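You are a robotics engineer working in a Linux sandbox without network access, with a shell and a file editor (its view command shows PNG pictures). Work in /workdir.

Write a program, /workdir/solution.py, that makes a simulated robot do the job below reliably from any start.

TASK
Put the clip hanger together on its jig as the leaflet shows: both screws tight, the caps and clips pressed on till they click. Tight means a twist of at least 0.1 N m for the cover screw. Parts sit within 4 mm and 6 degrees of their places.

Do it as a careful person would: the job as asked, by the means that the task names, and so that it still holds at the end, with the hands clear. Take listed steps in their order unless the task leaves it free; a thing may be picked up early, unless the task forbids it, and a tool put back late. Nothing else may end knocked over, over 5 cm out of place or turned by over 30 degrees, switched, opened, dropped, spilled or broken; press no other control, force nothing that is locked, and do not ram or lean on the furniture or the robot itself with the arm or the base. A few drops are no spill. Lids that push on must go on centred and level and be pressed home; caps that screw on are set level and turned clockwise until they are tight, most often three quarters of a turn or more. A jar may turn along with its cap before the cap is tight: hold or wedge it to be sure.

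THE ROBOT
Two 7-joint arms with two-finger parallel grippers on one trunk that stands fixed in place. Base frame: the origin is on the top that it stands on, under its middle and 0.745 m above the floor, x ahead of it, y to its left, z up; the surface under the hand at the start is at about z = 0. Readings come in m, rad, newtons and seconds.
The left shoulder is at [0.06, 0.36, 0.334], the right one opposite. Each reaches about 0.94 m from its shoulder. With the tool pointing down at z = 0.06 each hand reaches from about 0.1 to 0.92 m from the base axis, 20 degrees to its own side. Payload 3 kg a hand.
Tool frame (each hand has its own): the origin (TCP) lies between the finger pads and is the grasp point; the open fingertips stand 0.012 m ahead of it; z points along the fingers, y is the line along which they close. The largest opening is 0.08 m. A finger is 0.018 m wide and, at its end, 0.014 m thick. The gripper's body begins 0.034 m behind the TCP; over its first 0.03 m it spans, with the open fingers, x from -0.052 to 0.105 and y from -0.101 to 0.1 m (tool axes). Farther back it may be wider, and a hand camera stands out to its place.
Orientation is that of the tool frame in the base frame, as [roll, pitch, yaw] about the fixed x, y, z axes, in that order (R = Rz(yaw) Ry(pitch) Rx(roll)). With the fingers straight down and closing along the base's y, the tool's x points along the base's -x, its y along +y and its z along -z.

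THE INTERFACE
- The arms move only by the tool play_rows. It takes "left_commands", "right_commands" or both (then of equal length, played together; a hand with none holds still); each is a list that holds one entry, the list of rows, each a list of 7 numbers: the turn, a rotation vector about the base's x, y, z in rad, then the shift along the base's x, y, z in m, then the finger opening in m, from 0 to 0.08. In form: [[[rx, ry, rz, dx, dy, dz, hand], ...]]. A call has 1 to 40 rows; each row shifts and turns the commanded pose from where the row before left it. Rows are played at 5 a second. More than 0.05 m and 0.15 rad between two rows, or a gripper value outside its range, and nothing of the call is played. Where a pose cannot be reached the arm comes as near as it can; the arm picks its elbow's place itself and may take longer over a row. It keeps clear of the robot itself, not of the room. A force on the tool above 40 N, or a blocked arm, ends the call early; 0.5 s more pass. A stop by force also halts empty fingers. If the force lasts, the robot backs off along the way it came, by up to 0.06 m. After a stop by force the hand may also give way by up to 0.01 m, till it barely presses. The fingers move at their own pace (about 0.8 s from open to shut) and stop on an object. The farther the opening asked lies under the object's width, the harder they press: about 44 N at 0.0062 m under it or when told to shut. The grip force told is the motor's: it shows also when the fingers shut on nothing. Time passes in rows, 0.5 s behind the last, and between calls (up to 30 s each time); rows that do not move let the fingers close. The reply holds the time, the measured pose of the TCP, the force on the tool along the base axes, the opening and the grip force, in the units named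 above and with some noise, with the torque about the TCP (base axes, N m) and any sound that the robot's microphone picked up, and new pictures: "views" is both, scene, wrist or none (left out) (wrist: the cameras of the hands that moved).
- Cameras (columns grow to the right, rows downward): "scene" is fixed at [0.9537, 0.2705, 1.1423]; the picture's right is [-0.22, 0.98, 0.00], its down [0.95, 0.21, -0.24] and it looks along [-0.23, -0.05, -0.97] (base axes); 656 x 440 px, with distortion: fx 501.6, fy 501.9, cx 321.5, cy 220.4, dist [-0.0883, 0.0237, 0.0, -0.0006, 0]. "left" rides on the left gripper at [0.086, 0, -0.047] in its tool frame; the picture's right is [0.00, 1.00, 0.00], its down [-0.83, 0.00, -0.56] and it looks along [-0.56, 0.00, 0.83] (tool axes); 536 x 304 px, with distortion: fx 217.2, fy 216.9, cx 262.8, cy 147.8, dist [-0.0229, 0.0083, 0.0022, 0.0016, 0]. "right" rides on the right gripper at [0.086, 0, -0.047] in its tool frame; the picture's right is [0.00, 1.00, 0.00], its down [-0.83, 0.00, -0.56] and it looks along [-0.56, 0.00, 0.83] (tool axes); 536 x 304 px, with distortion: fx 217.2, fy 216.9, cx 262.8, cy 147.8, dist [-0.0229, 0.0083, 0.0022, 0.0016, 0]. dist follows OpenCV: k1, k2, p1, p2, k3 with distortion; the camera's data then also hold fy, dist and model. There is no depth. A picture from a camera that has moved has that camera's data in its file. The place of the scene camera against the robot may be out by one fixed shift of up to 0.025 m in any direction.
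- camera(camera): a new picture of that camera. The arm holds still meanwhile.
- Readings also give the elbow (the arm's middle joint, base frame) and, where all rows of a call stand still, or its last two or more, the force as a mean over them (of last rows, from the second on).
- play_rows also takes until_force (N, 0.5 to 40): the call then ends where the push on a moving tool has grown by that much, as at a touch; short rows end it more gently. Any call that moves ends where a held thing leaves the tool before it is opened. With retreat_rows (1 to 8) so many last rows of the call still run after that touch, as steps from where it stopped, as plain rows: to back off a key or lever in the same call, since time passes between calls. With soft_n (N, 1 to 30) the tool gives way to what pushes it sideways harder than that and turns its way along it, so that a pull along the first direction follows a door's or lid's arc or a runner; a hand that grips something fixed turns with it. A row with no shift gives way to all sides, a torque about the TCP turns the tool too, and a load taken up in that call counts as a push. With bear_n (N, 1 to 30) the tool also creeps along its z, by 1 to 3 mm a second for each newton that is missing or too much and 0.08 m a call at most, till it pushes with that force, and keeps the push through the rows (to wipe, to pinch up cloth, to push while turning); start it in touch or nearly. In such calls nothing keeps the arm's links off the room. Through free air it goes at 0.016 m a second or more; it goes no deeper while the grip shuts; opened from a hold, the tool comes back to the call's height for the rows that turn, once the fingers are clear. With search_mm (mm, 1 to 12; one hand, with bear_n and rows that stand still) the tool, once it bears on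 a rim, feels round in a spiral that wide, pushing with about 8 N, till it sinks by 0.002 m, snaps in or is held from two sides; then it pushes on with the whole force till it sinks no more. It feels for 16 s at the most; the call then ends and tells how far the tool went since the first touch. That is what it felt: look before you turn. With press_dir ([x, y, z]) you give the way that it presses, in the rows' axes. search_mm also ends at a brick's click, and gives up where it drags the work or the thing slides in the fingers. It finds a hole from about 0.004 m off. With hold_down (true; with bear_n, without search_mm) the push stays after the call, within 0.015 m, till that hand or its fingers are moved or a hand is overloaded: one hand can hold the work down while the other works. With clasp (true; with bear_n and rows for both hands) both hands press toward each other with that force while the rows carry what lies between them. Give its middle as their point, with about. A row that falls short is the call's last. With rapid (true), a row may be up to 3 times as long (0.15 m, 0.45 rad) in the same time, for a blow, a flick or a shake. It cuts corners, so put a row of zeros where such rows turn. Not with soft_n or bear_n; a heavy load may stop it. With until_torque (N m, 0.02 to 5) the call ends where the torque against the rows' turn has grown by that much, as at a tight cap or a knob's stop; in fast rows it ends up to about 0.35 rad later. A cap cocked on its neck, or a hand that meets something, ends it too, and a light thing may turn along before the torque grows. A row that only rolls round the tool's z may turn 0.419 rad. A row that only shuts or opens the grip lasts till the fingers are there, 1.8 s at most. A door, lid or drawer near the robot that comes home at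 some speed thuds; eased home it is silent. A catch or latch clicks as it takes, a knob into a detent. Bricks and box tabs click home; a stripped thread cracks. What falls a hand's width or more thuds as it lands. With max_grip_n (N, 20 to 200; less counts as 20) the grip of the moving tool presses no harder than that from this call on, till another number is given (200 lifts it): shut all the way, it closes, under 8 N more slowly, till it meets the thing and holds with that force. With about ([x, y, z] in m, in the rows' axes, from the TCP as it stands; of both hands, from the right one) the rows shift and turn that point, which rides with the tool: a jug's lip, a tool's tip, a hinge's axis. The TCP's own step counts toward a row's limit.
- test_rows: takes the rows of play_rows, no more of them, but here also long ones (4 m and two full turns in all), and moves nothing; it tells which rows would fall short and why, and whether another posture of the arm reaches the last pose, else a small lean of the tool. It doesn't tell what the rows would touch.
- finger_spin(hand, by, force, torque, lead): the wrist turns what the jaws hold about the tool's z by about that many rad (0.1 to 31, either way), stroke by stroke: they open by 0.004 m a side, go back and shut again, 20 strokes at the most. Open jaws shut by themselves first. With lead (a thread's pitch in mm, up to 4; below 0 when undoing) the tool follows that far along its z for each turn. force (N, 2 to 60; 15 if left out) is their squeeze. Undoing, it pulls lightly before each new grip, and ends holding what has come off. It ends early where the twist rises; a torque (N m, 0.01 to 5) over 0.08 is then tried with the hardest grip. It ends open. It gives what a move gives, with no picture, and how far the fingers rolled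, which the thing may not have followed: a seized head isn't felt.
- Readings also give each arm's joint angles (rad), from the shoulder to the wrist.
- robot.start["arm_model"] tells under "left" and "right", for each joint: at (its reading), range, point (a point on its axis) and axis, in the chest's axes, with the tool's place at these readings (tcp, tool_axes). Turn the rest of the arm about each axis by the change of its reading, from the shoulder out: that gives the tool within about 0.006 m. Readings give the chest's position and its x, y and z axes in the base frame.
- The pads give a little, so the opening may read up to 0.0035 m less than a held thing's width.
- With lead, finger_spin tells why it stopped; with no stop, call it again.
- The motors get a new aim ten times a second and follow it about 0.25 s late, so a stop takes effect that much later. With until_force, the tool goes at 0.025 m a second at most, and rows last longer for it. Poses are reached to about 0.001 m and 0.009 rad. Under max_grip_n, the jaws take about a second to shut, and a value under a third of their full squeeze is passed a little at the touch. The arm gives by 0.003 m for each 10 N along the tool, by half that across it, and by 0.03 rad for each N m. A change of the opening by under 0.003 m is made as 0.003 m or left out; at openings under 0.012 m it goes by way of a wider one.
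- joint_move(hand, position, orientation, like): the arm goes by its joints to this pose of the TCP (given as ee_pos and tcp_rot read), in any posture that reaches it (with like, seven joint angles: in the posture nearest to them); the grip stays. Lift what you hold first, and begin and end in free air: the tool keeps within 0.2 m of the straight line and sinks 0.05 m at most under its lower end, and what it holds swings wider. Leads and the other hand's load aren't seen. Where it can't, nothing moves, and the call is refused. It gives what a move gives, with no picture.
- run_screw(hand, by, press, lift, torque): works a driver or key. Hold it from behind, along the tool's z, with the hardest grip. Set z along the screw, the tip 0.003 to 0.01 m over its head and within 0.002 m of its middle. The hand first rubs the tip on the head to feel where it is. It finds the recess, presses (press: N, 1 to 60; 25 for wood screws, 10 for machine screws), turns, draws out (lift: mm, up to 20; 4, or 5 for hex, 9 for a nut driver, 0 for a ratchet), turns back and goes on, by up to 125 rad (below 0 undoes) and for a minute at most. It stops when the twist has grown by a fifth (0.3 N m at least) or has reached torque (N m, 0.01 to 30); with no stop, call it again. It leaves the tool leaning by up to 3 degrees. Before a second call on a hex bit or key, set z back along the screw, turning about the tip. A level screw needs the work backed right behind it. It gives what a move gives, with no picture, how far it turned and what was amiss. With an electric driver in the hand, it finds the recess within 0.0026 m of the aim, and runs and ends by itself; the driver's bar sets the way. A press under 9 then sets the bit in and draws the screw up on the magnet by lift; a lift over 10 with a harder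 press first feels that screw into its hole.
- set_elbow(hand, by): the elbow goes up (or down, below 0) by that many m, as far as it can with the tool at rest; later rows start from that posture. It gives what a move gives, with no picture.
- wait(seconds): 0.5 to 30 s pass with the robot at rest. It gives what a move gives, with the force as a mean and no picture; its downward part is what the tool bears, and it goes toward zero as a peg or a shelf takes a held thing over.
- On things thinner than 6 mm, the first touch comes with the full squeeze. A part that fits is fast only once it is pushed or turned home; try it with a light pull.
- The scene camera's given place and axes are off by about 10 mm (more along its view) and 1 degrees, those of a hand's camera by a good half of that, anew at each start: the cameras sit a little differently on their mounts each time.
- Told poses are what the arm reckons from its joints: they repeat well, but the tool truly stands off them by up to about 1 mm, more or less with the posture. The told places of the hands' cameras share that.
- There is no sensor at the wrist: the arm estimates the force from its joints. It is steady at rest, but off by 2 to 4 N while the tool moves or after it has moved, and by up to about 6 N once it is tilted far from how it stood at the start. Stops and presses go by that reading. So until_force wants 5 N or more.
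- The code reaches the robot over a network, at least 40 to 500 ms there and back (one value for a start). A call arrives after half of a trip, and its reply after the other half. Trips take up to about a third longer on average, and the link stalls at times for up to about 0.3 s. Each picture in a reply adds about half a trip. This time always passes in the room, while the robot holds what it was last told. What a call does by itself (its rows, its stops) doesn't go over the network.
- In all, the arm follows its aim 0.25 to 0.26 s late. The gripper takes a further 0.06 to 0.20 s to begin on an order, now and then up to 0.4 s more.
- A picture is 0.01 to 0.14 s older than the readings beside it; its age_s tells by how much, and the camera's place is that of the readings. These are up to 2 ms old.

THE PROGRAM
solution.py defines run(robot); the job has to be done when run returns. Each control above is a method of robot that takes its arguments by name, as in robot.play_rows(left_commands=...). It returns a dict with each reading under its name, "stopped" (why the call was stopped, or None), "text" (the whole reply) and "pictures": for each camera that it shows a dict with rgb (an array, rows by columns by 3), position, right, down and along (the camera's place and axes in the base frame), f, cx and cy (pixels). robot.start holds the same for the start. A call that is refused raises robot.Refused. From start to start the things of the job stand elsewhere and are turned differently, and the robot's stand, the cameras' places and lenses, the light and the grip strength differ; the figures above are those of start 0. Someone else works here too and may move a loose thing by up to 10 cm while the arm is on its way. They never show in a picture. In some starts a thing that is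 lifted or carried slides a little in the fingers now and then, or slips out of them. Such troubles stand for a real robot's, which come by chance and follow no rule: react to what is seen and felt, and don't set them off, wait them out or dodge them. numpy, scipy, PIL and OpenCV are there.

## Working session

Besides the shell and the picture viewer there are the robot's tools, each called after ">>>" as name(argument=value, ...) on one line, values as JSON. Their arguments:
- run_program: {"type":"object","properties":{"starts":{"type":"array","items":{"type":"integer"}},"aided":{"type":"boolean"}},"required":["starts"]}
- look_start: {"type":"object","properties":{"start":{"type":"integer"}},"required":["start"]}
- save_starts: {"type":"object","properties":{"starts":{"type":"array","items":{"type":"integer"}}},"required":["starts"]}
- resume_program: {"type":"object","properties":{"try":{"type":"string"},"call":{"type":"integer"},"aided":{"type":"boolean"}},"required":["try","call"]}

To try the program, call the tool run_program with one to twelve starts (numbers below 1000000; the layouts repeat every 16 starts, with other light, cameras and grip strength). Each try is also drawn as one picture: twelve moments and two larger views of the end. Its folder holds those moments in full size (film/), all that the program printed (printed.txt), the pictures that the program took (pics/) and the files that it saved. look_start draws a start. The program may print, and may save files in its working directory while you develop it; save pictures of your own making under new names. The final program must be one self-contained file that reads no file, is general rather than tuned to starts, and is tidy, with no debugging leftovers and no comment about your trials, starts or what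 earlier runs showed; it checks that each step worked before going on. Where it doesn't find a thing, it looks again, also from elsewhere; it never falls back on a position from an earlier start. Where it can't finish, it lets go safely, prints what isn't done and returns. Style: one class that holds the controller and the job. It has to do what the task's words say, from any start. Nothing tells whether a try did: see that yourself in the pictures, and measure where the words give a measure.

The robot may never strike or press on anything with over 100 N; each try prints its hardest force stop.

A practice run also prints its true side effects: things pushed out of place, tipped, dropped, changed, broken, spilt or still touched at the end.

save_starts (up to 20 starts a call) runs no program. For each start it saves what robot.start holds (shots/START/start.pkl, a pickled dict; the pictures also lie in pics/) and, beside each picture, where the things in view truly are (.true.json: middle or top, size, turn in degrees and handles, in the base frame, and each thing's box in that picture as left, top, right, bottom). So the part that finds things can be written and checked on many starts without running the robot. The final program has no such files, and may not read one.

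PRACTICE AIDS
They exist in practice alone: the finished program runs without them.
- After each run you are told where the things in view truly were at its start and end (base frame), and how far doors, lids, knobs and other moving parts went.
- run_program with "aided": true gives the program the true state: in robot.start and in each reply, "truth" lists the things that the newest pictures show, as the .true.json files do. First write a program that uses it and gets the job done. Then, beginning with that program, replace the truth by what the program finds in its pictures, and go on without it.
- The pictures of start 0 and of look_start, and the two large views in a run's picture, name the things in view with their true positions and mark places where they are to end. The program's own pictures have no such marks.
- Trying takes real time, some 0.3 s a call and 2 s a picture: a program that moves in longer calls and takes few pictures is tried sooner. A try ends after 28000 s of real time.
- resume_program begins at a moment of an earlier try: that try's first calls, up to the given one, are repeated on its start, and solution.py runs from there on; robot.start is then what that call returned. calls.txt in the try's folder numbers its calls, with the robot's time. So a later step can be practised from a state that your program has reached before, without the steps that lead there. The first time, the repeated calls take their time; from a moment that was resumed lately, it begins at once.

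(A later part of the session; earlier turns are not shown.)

View /workdir/v/a.png

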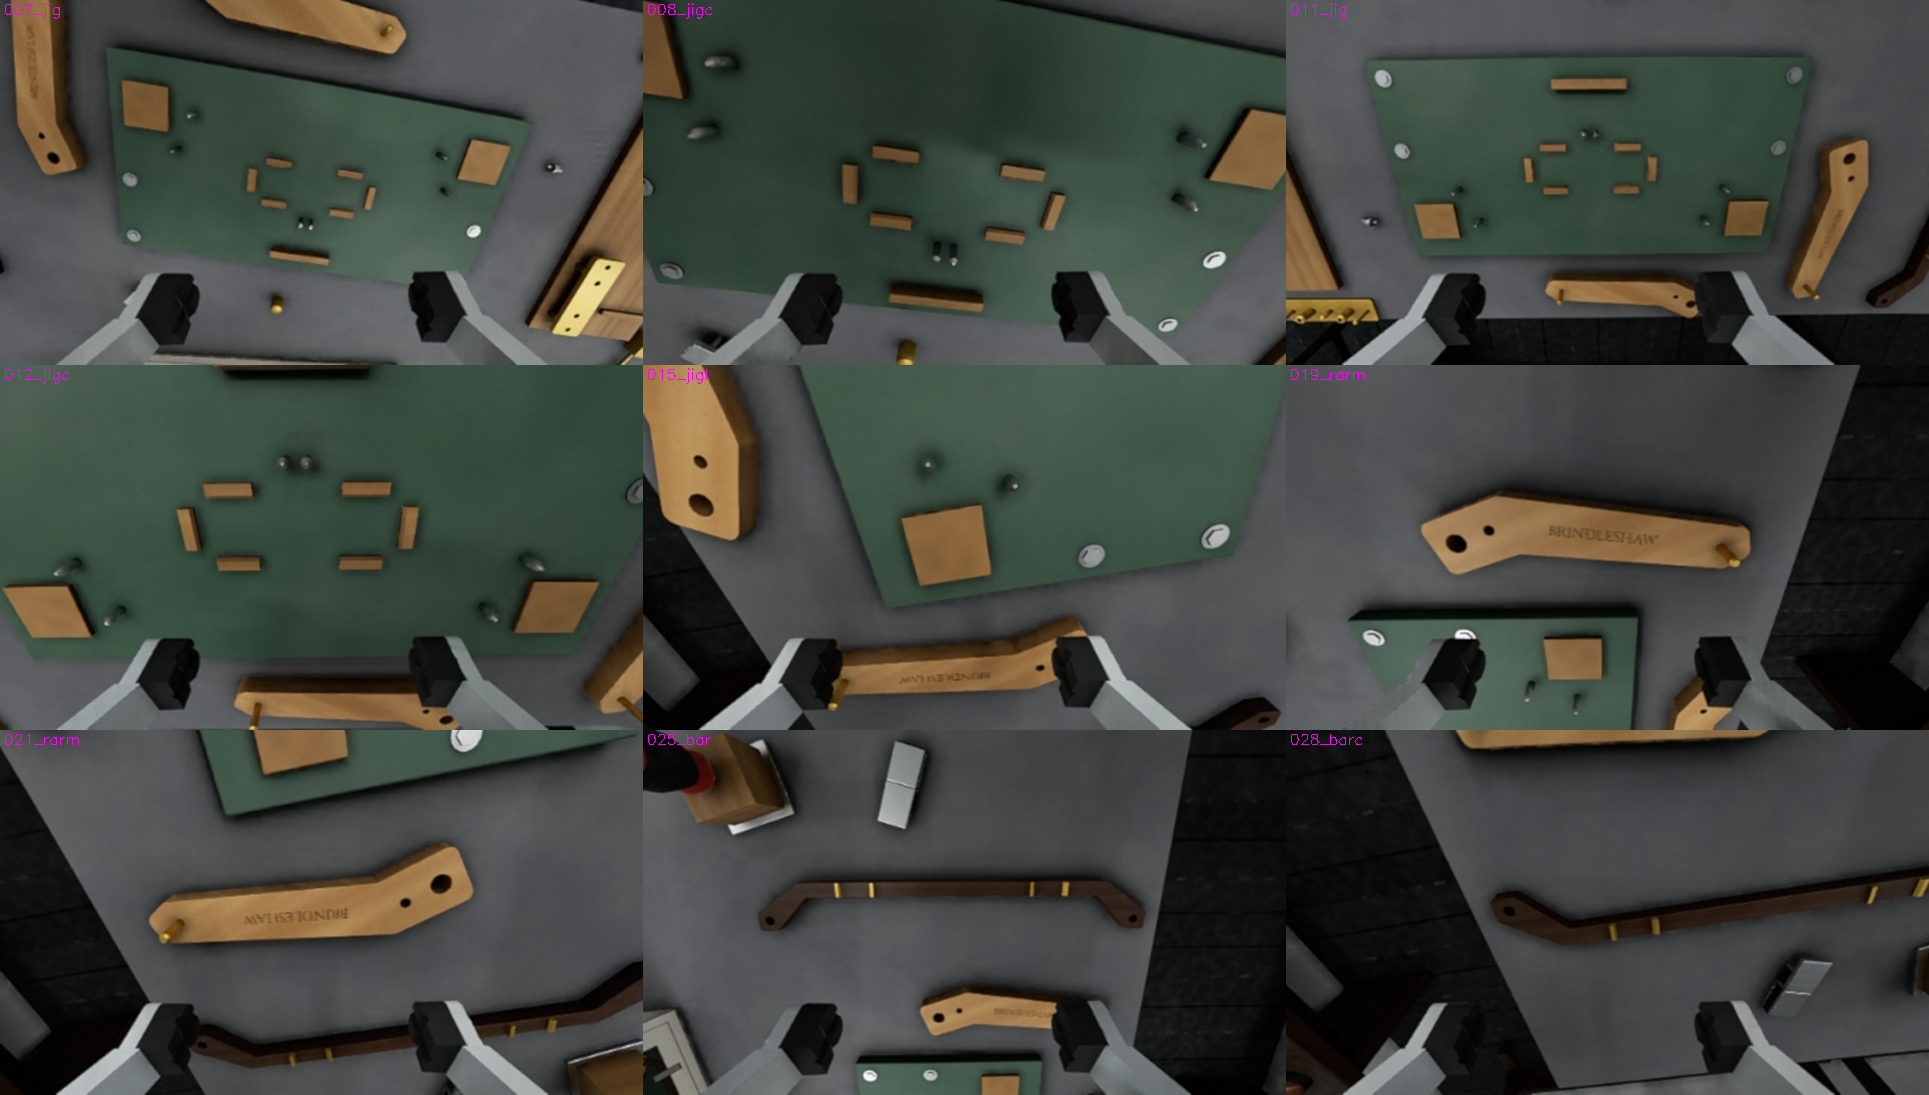

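View /workdir/v/b.png

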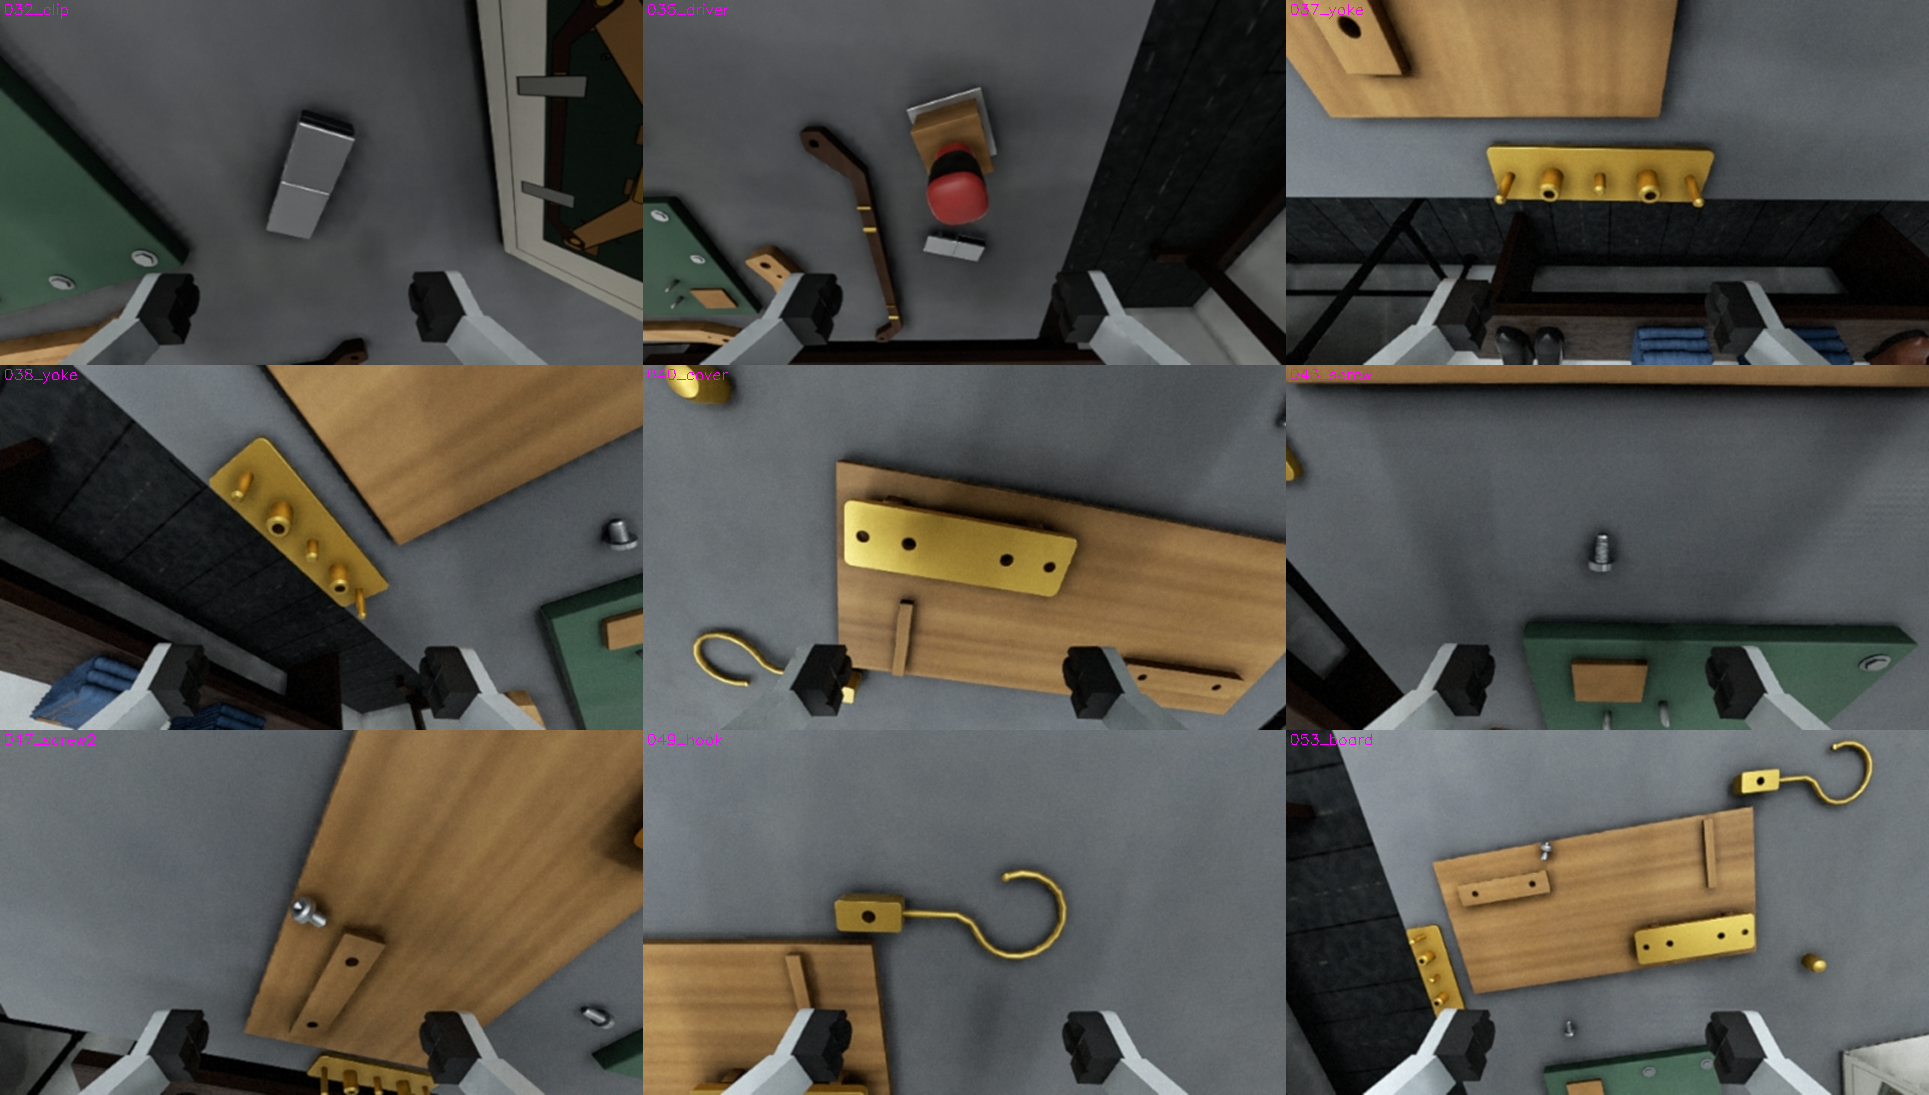

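```bash
cd /workdir; cat > dev.py <<'E'
import numpy as np, pickle, cv2, glob
from scipy.spatial.transform import Rotation as Rot
from scipy.optimize import least_squares
def Rz(a): return Rot.from_euler('z',a).as_matrix()
class V:
    def __init__(s,f):
        d=pickle.load(open(f,'rb')); p=d['pic']; s.name=f.split('shot_')[-1][:-4]; s.rgb=p['rgb']; s.p=p; s.read=d['read']
        s.c0=np.array(p['position']); R=np.array([p['right'],p['down'],p['along']]).T
        s.R0=Rot.from_matrix(R).as_matrix()
        s.hand=min(('left','right'),key=lambda h:np.linalg.norm(np.array(s.read[h+'_ee_pos'])-s.c0))
        s.K=np.array([[p['f'],0,p['cx']],[0,p['fy'],p['cy']],[0,0,1]]); s.dist=np.array(p['dist'],float); s.set(np.zeros(6))
    def set(s,x):
        s.c=s.c0+s.R0@x[:3]; s.R=s.R0@Rot.from_rotvec(x[3:]).as_matrix(); return s
    def proj(s,P):
        q=(np.asarray(P)-s.c)@s.R; z=np.maximum(q[...,2],1e-3); x=q[...,0]/z;y=q[...,1]/z; r=x*x+y*y; k=s.dist
        g=1+k[0]*r+k[1]*r*r
        return np.stack([s.K[0,0]*(x*g+2*k[2]*x*y+k[3]*(r+2*x*x))+s.K[0,2],s.K[1,1]*(y*g+k[2]*(r+2*y*y)+2*k[3]*x*y)+s.K[1,2]],-1)
    def ray(s,uv):
        n=cv2.undistortPoints(np.asarray(uv,float).reshape(-1,1,2),s.K,s.dist).reshape(-1,2)
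        d=np.c_[n,np.ones(len(n))]@s.R.T; return d/np.linalg.norm(d,axis=1)[:,None]
    def hit(s,uv,z):
        d=s.ray(uv); return s.c+d*((z-s.c[2])/d[:,2])[:,None]
    def plane(s,o,ex,ey,xr,yr,res):
        xs=np.arange(xr[0],xr[1],res); ys=np.arange(yr[1],yr[0],-res)
        P=np.array(o)+xs[None,:,None]*np.array(ex)+ys[:,None,None]*np.array(ey)
        uv=s.proj(P).astype(np.float32)
        return cv2.remap(s.rgb,uv[...,0],uv[...,1],cv2.INTER_CUBIC)
    def ortho(s,o,yaw,xr,yr,res):
        R=Rz(np.radians(yaw)); return s.plane(o,R[:,0],R[:,1],xr,yr,res)
def load(run,pat='*'): return [V(f) for f in sorted(glob.glob(f'runs/{run}/shot_{pat}.pkl'))]
def grid(im,xr,yr,res,step=0.01,col=(255,0,255)):
    im=im.copy()
    for x in np.arange(np.ceil(xr[0]/step)*step,xr[1],step):
        for y in np.arange(np.ceil(yr[0]/step)*step,yr[1],step):
            cv2.drawMarker(im,(int(round((x-xr[0])/res)),int(round((yr[1]-y)/res))),col if abs(x)+abs(y)>1e-6 else (0,255,255),cv2.MARKER_CROSS,5,1)
    return im
def save(f,im): cv2.imwrite(f,np.ascontiguousarray(im[:,:,::-1]))
E
cat > ba.py <<'E'
from dev import *
import sys
run=sys.argv[1]
vs=[v for v in load(run) if 'leaf' not in v.name]
sift=cv2.SIFT_create(contrastThreshold=0.01)
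out={}
for hand in('left','right'):
    W=[v for v in vs if v.hand==hand]
    if not W: continue
    for v in W:
        t=v.hit([[268,130]],0.01)[0]; t=np.round(t,3); res=0.0005
        im=v.ortho(t,0,(-.25,.25),(-.25,.25),res)
        k,d=sift.detectAndCompute(cv2.cvtColor(im,cv2.COLOR_RGB2GRAY),None)
        P=np.array([[t[0]-.25+q.pt[0]*res-0.25*res,t[1]+.25-q.pt[1]*res+0.25*res,t[2]] for q in k]); uv=v.proj(P)
        sz=np.array([q.size for q in k])
        ok=(uv[:,0]>8)&(uv[:,0]<528)&(uv[:,1]>8)&(uv[:,1]<215)&(sz<25)
        v.P,v.uv,v.d=P[ok],uv[ok],d[ok]
    M=[]
    for i,a in enumerate(W):
        for j,b in enumerate(W[:i]):
            Dm=np.linalg.norm(a.P[:,None]-b.P[None],axis=2)
            dd=np.sqrt(np.maximum((a.d**2).sum(1)[:,None]+(b.d**2).sum(1)[None]-2*a.d@b.d.T,0)); dd[Dm>0.02]=1e4
            for p in range(len(a.P)):
                o=np.argsort(dd[p])[:2]
                if dd[p,o[0]]<170 and dd[p,o[0]]<0.6*dd[p,o[1]]: M.append((i,j,*a.uv[p],*b.uv[o[0]]))
    M=np.array(M); I=M[:,0].astype(int);J=M[:,1].astype(int)
    und=lambda uv:np.c_[cv2.undistortPoints(uv.reshape(-1,1,2).copy(),W[0].K,W[0].dist).reshape(-1,2),np.ones(len(uv))]
    na,nb=und(M[:,2:4]),und(M[:,4:6])
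    def f(x):
        for v in W: v.set(x)
        C=np.array([v.c for v in W]);R=np.array([v.R for v in W])
        da=np.einsum('nij,nj->ni',R[I],na);db=np.einsum('nij,nj->ni',R[J],nb)
        n=np.cross(da,db); n/=np.linalg.norm(n,axis=1)[:,None]
        return ((C[I]-C[J])*n).sum(1)*1000
    x=np.zeros(6)
    for sc in(3,1,0.3): x=least_squares(f,x,loss='cauchy',f_scale=sc,x_scale=[.001]*3+[.005]*3).x
    print(hand,len(M),np.round(x[:3]*1000,2),np.round(np.degrees(x[3:]),2),np.median(abs(f(x))),np.median(abs(f(x*0))))
    out[hand]=x
pickle.dump(out,open(f'runs/{run}/cal.pkl','wb'))
E
python3 ba.py 004_start0
```

```text
Traceback (most recent call last):
  File "/workdir/ba.py", line 4, in <module>
    vs=[v for v in load(run) if 'leaf' not in v.name]
                   ~~~~^^^^^
  File "/workdir/dev.py", line 30, in load
    def load(run,pat='*'): return [V(f) for f in sorted(glob.glob(f'runs/{run}/shot_{pat}.pkl'))]
                                   ~^^^
  File "/workdir/dev.py", line 10, in __init__
    s.hand=min(('left','right'),key=lambda h:np.linalg.norm(np.array(s.read[h+'_ee_pos'])-s.c0))
           ~~~^^^^^^^^^^^^^^^^^^^^^^^^^^^^^^^^^^^^^^^^^^^^^^^^^^^^^^^^^^^^^^^^^^^^^^^^^^^^^^^^^^
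  File "/workdir/dev.py", line 10, in <lambda>
    s.hand=min(('left','right'),key=lambda h:np.linalg.norm(np.array(s.read[h+'_ee_pos'])-s.c0))
                                                                     ~~~~~~^^^^^^^^^^^^^
KeyError: 'left_ee_pos'
```

```bash
cd /workdir; python3 -c "
import pickle;d=pickle.load(open('runs/004_start0/shot_007_jig.pkl','rb'));print(d['read']);print({k:v for k,v in d['pic'].items() if k!='rgb'});print(d['last']['left_ee_pos'])"; sed -i "s/s.read=d\['read'\]/s.read=d['last']/" dev.py; python3 ba.py 004_start0
```

```text
{'stopped': None, 'text': 'taken', 'taken': ''}
{'position': array([0.7586, 0.1894, 0.2573]), 'right': array([ 0.1754, -0.9845, -0.002 ]), 'down': array([-0.9302, -0.1664,  0.3273]), 'along': array([-0.3226, -0.0556, -0.9449]), 'f': 217.2, 'cx': 262.8, 'cy': 147.8, 'fy': 216.9, 'dist': array([-0.0229,  0.0083,  0.0022,  0.0016,  0.    ]), 'model': 'radial', 'age_s': 0.028}
[0.6888, 0.1764, 0.188]
left 848 [ 4.19 -0.66 -0.38] [-0.21  0.48  0.67] 0.32176422857473685 6.1006348893606965
right 265 [ 0.37 -3.81  1.8 ] [-0.23 -0.03 -0.29] 2.255791846494104 2.9361536024853745
```

```bash
cd /workdir; cat > t1.py <<'E'
from dev import *
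cal=pickle.load(open('runs/004_start0/cal.pkl','rb'))
vs={v.name[:3]:v.set(cal[v.hand]) for v in load('004_start0')}
xr,yr=(-.21,.21),(-.12,.12);res=0.00044
ims=[grid(vs[k].ortho([0.675,0.175,0.012],90,xr,yr,res),xr,yr,res,0.02) for k in('007','011','009','013')]
save('v/a.png',np.vstack([np.hstack(ims[:2]),np.hstack(ims[2:])]))
E
python3 t1.py
```

```text
(no output)
```

View /workdir/v/a.png

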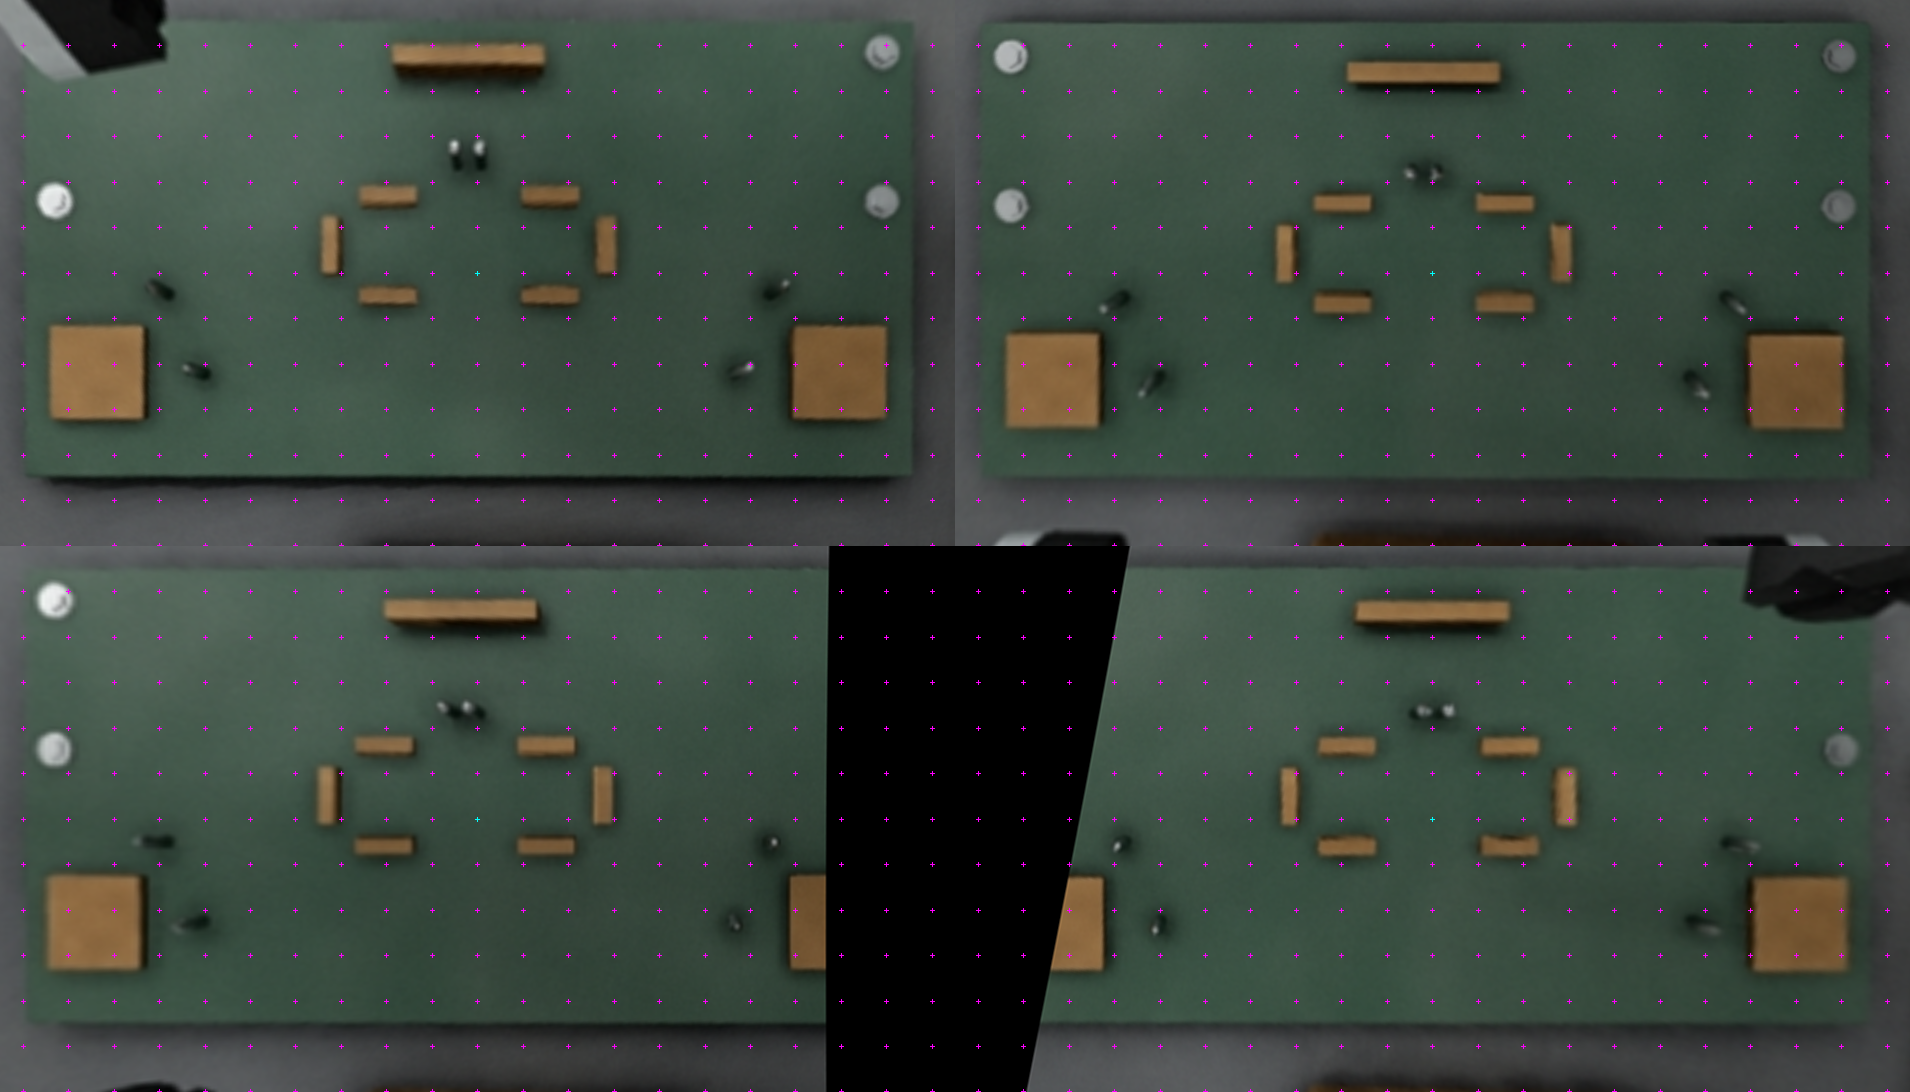

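```bash
cd /workdir; sed -i 's/ok=(uv\[:,0\]>8)/ok=(P[:,0]<0.86)\&(P[:,1]>-0.45)\&(P[:,1]<0.75)\&(uv[:,0]>8)/; s/for sc in(3,1,0.3)/for sc in(6,3,1,0.3)/; s/dd\[Dm>0.02\]/dd[Dm>0.017]/' ba.py; python3 ba.py 004_start0; cat > t1.py <<'E'
from dev import *
cal=pickle.load(open('runs/004_start0/cal.pkl','rb'))
vs={v.name[:3]:v.set(cal[v.hand]) for v in load('004_start0')}
xr,yr=(-.095,.095),(-.055,.055);res=0.0002
ims=[grid(vs[k].ortho([0.734,0.422,0.014],21,xr,yr,res),xr,yr,res,0.01) for k in('019','021')]
ims+=[grid(vs[k].ortho([0.822,0.209,0.014],59,xr,yr,res),xr,yr,res,0.01) for k in('022','023')]
save('v/a.png',np.vstack([np.hstack(ims[:2]),np.hstack(ims[2:])]))
E
python3 t1.py
```

```text
left 790 [ 4.19 -0.54 -0.57] [-0.2   0.48  0.66] 0.26935940167078265 5.8954350247998235
right 235 [ 0.27 -3.82  1.77] [-0.25  0.02 -0.3 ] 1.9895801534139208 2.6205991317362587
```

View /workdir/v/a.png

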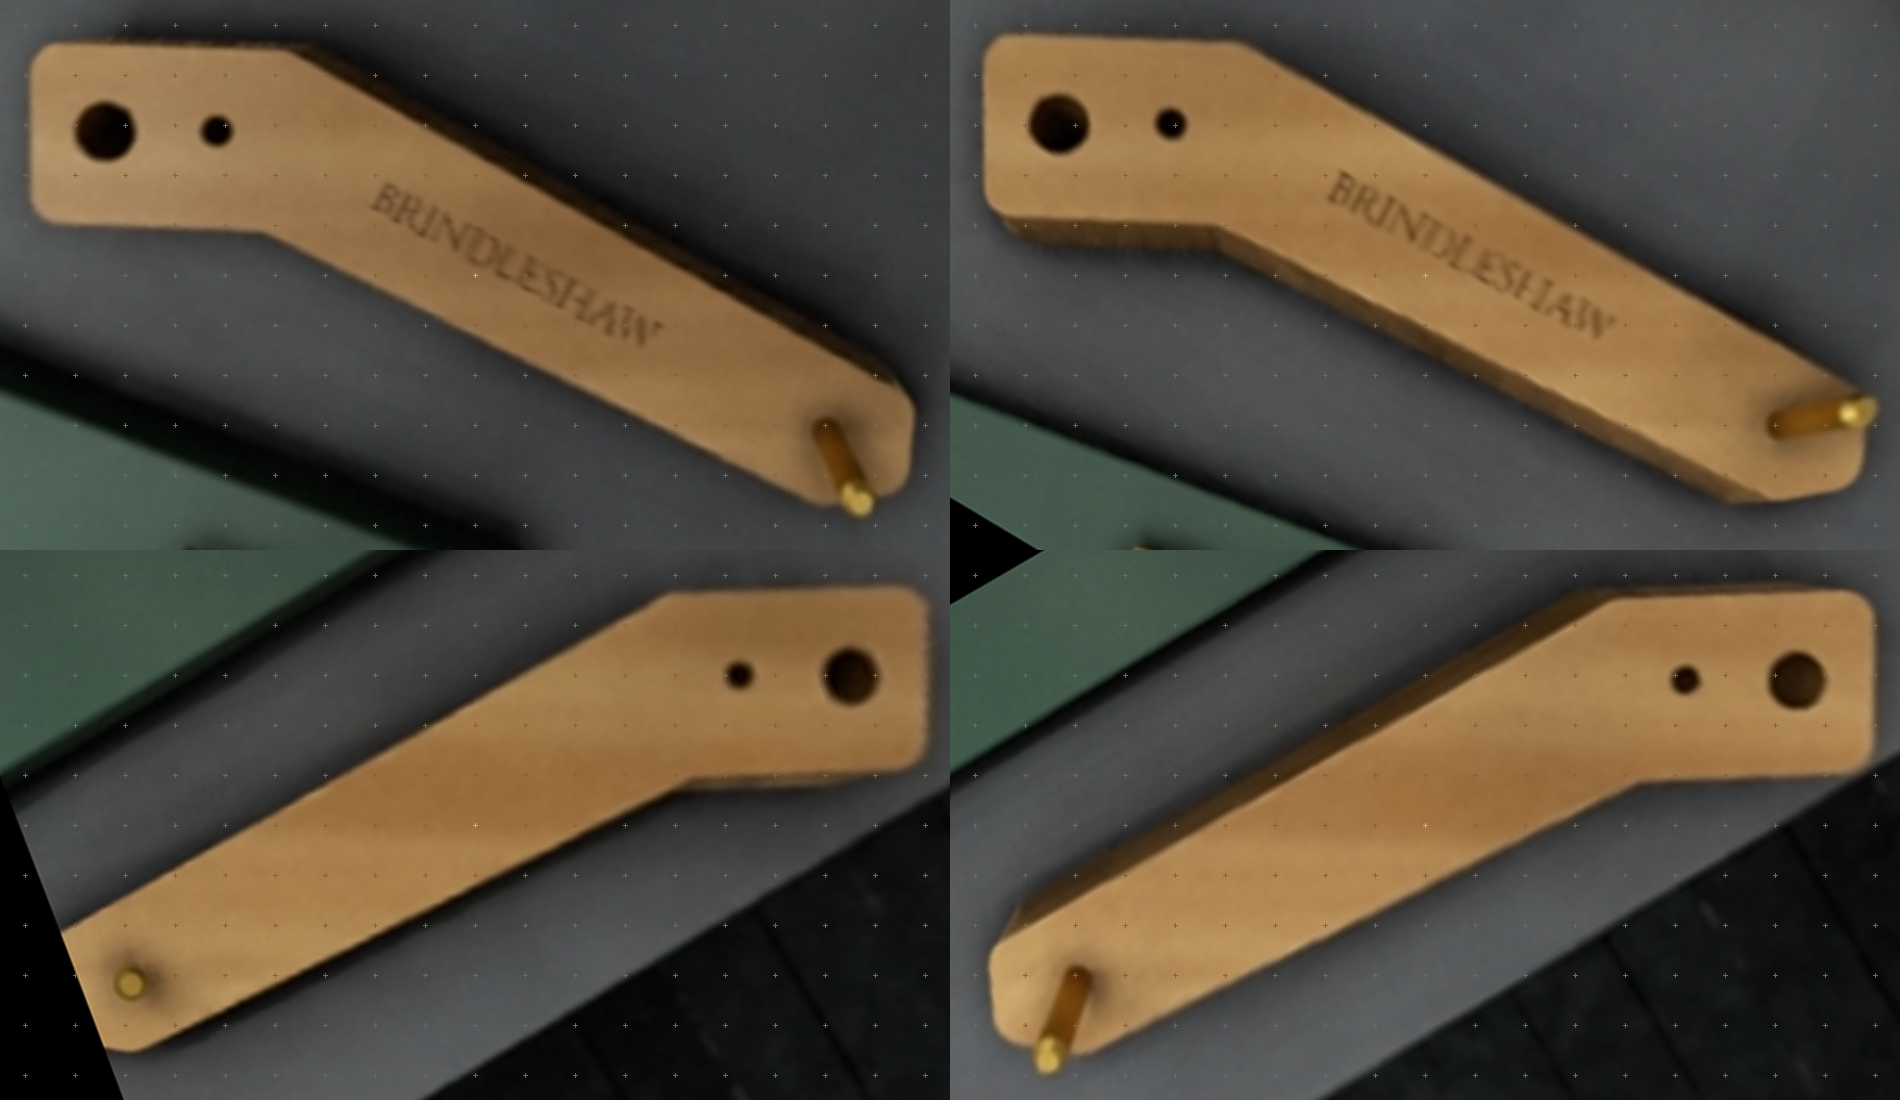

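```bash
cd /workdir; cat > t1.py <<'E'
from dev import *
cal=pickle.load(open('runs/004_start0/cal.pkl','rb'))
vs={v.name[:3]:v.set(cal[v.hand]) for v in load('004_start0')}
xr,yr=(-.064,.064),(-.032,.032);res=0.0002
def row(ks,o,yaw,xr=xr,yr=yr): return np.hstack([grid(vs[k].ortho(o,yaw,xr,yr,res),xr,yr,res,0.01) for k in ks])
R=[row(('037','038','039'),[0.85,-0.16,0.003],89),row(('040','041','042'),[0.585,-0.165,0.023],180),row(('049','050','051'),[0.473,-0.292,0.010],177),
np.hstack([row(('028','029'),[0.671+.12,0.536,0.013],180),row(('030',),[0.671-.12,0.536,0.013],180)])]
save('v/a.png',np.vstack(R))
E
python3 t1.py
```

```text
(no output)
```

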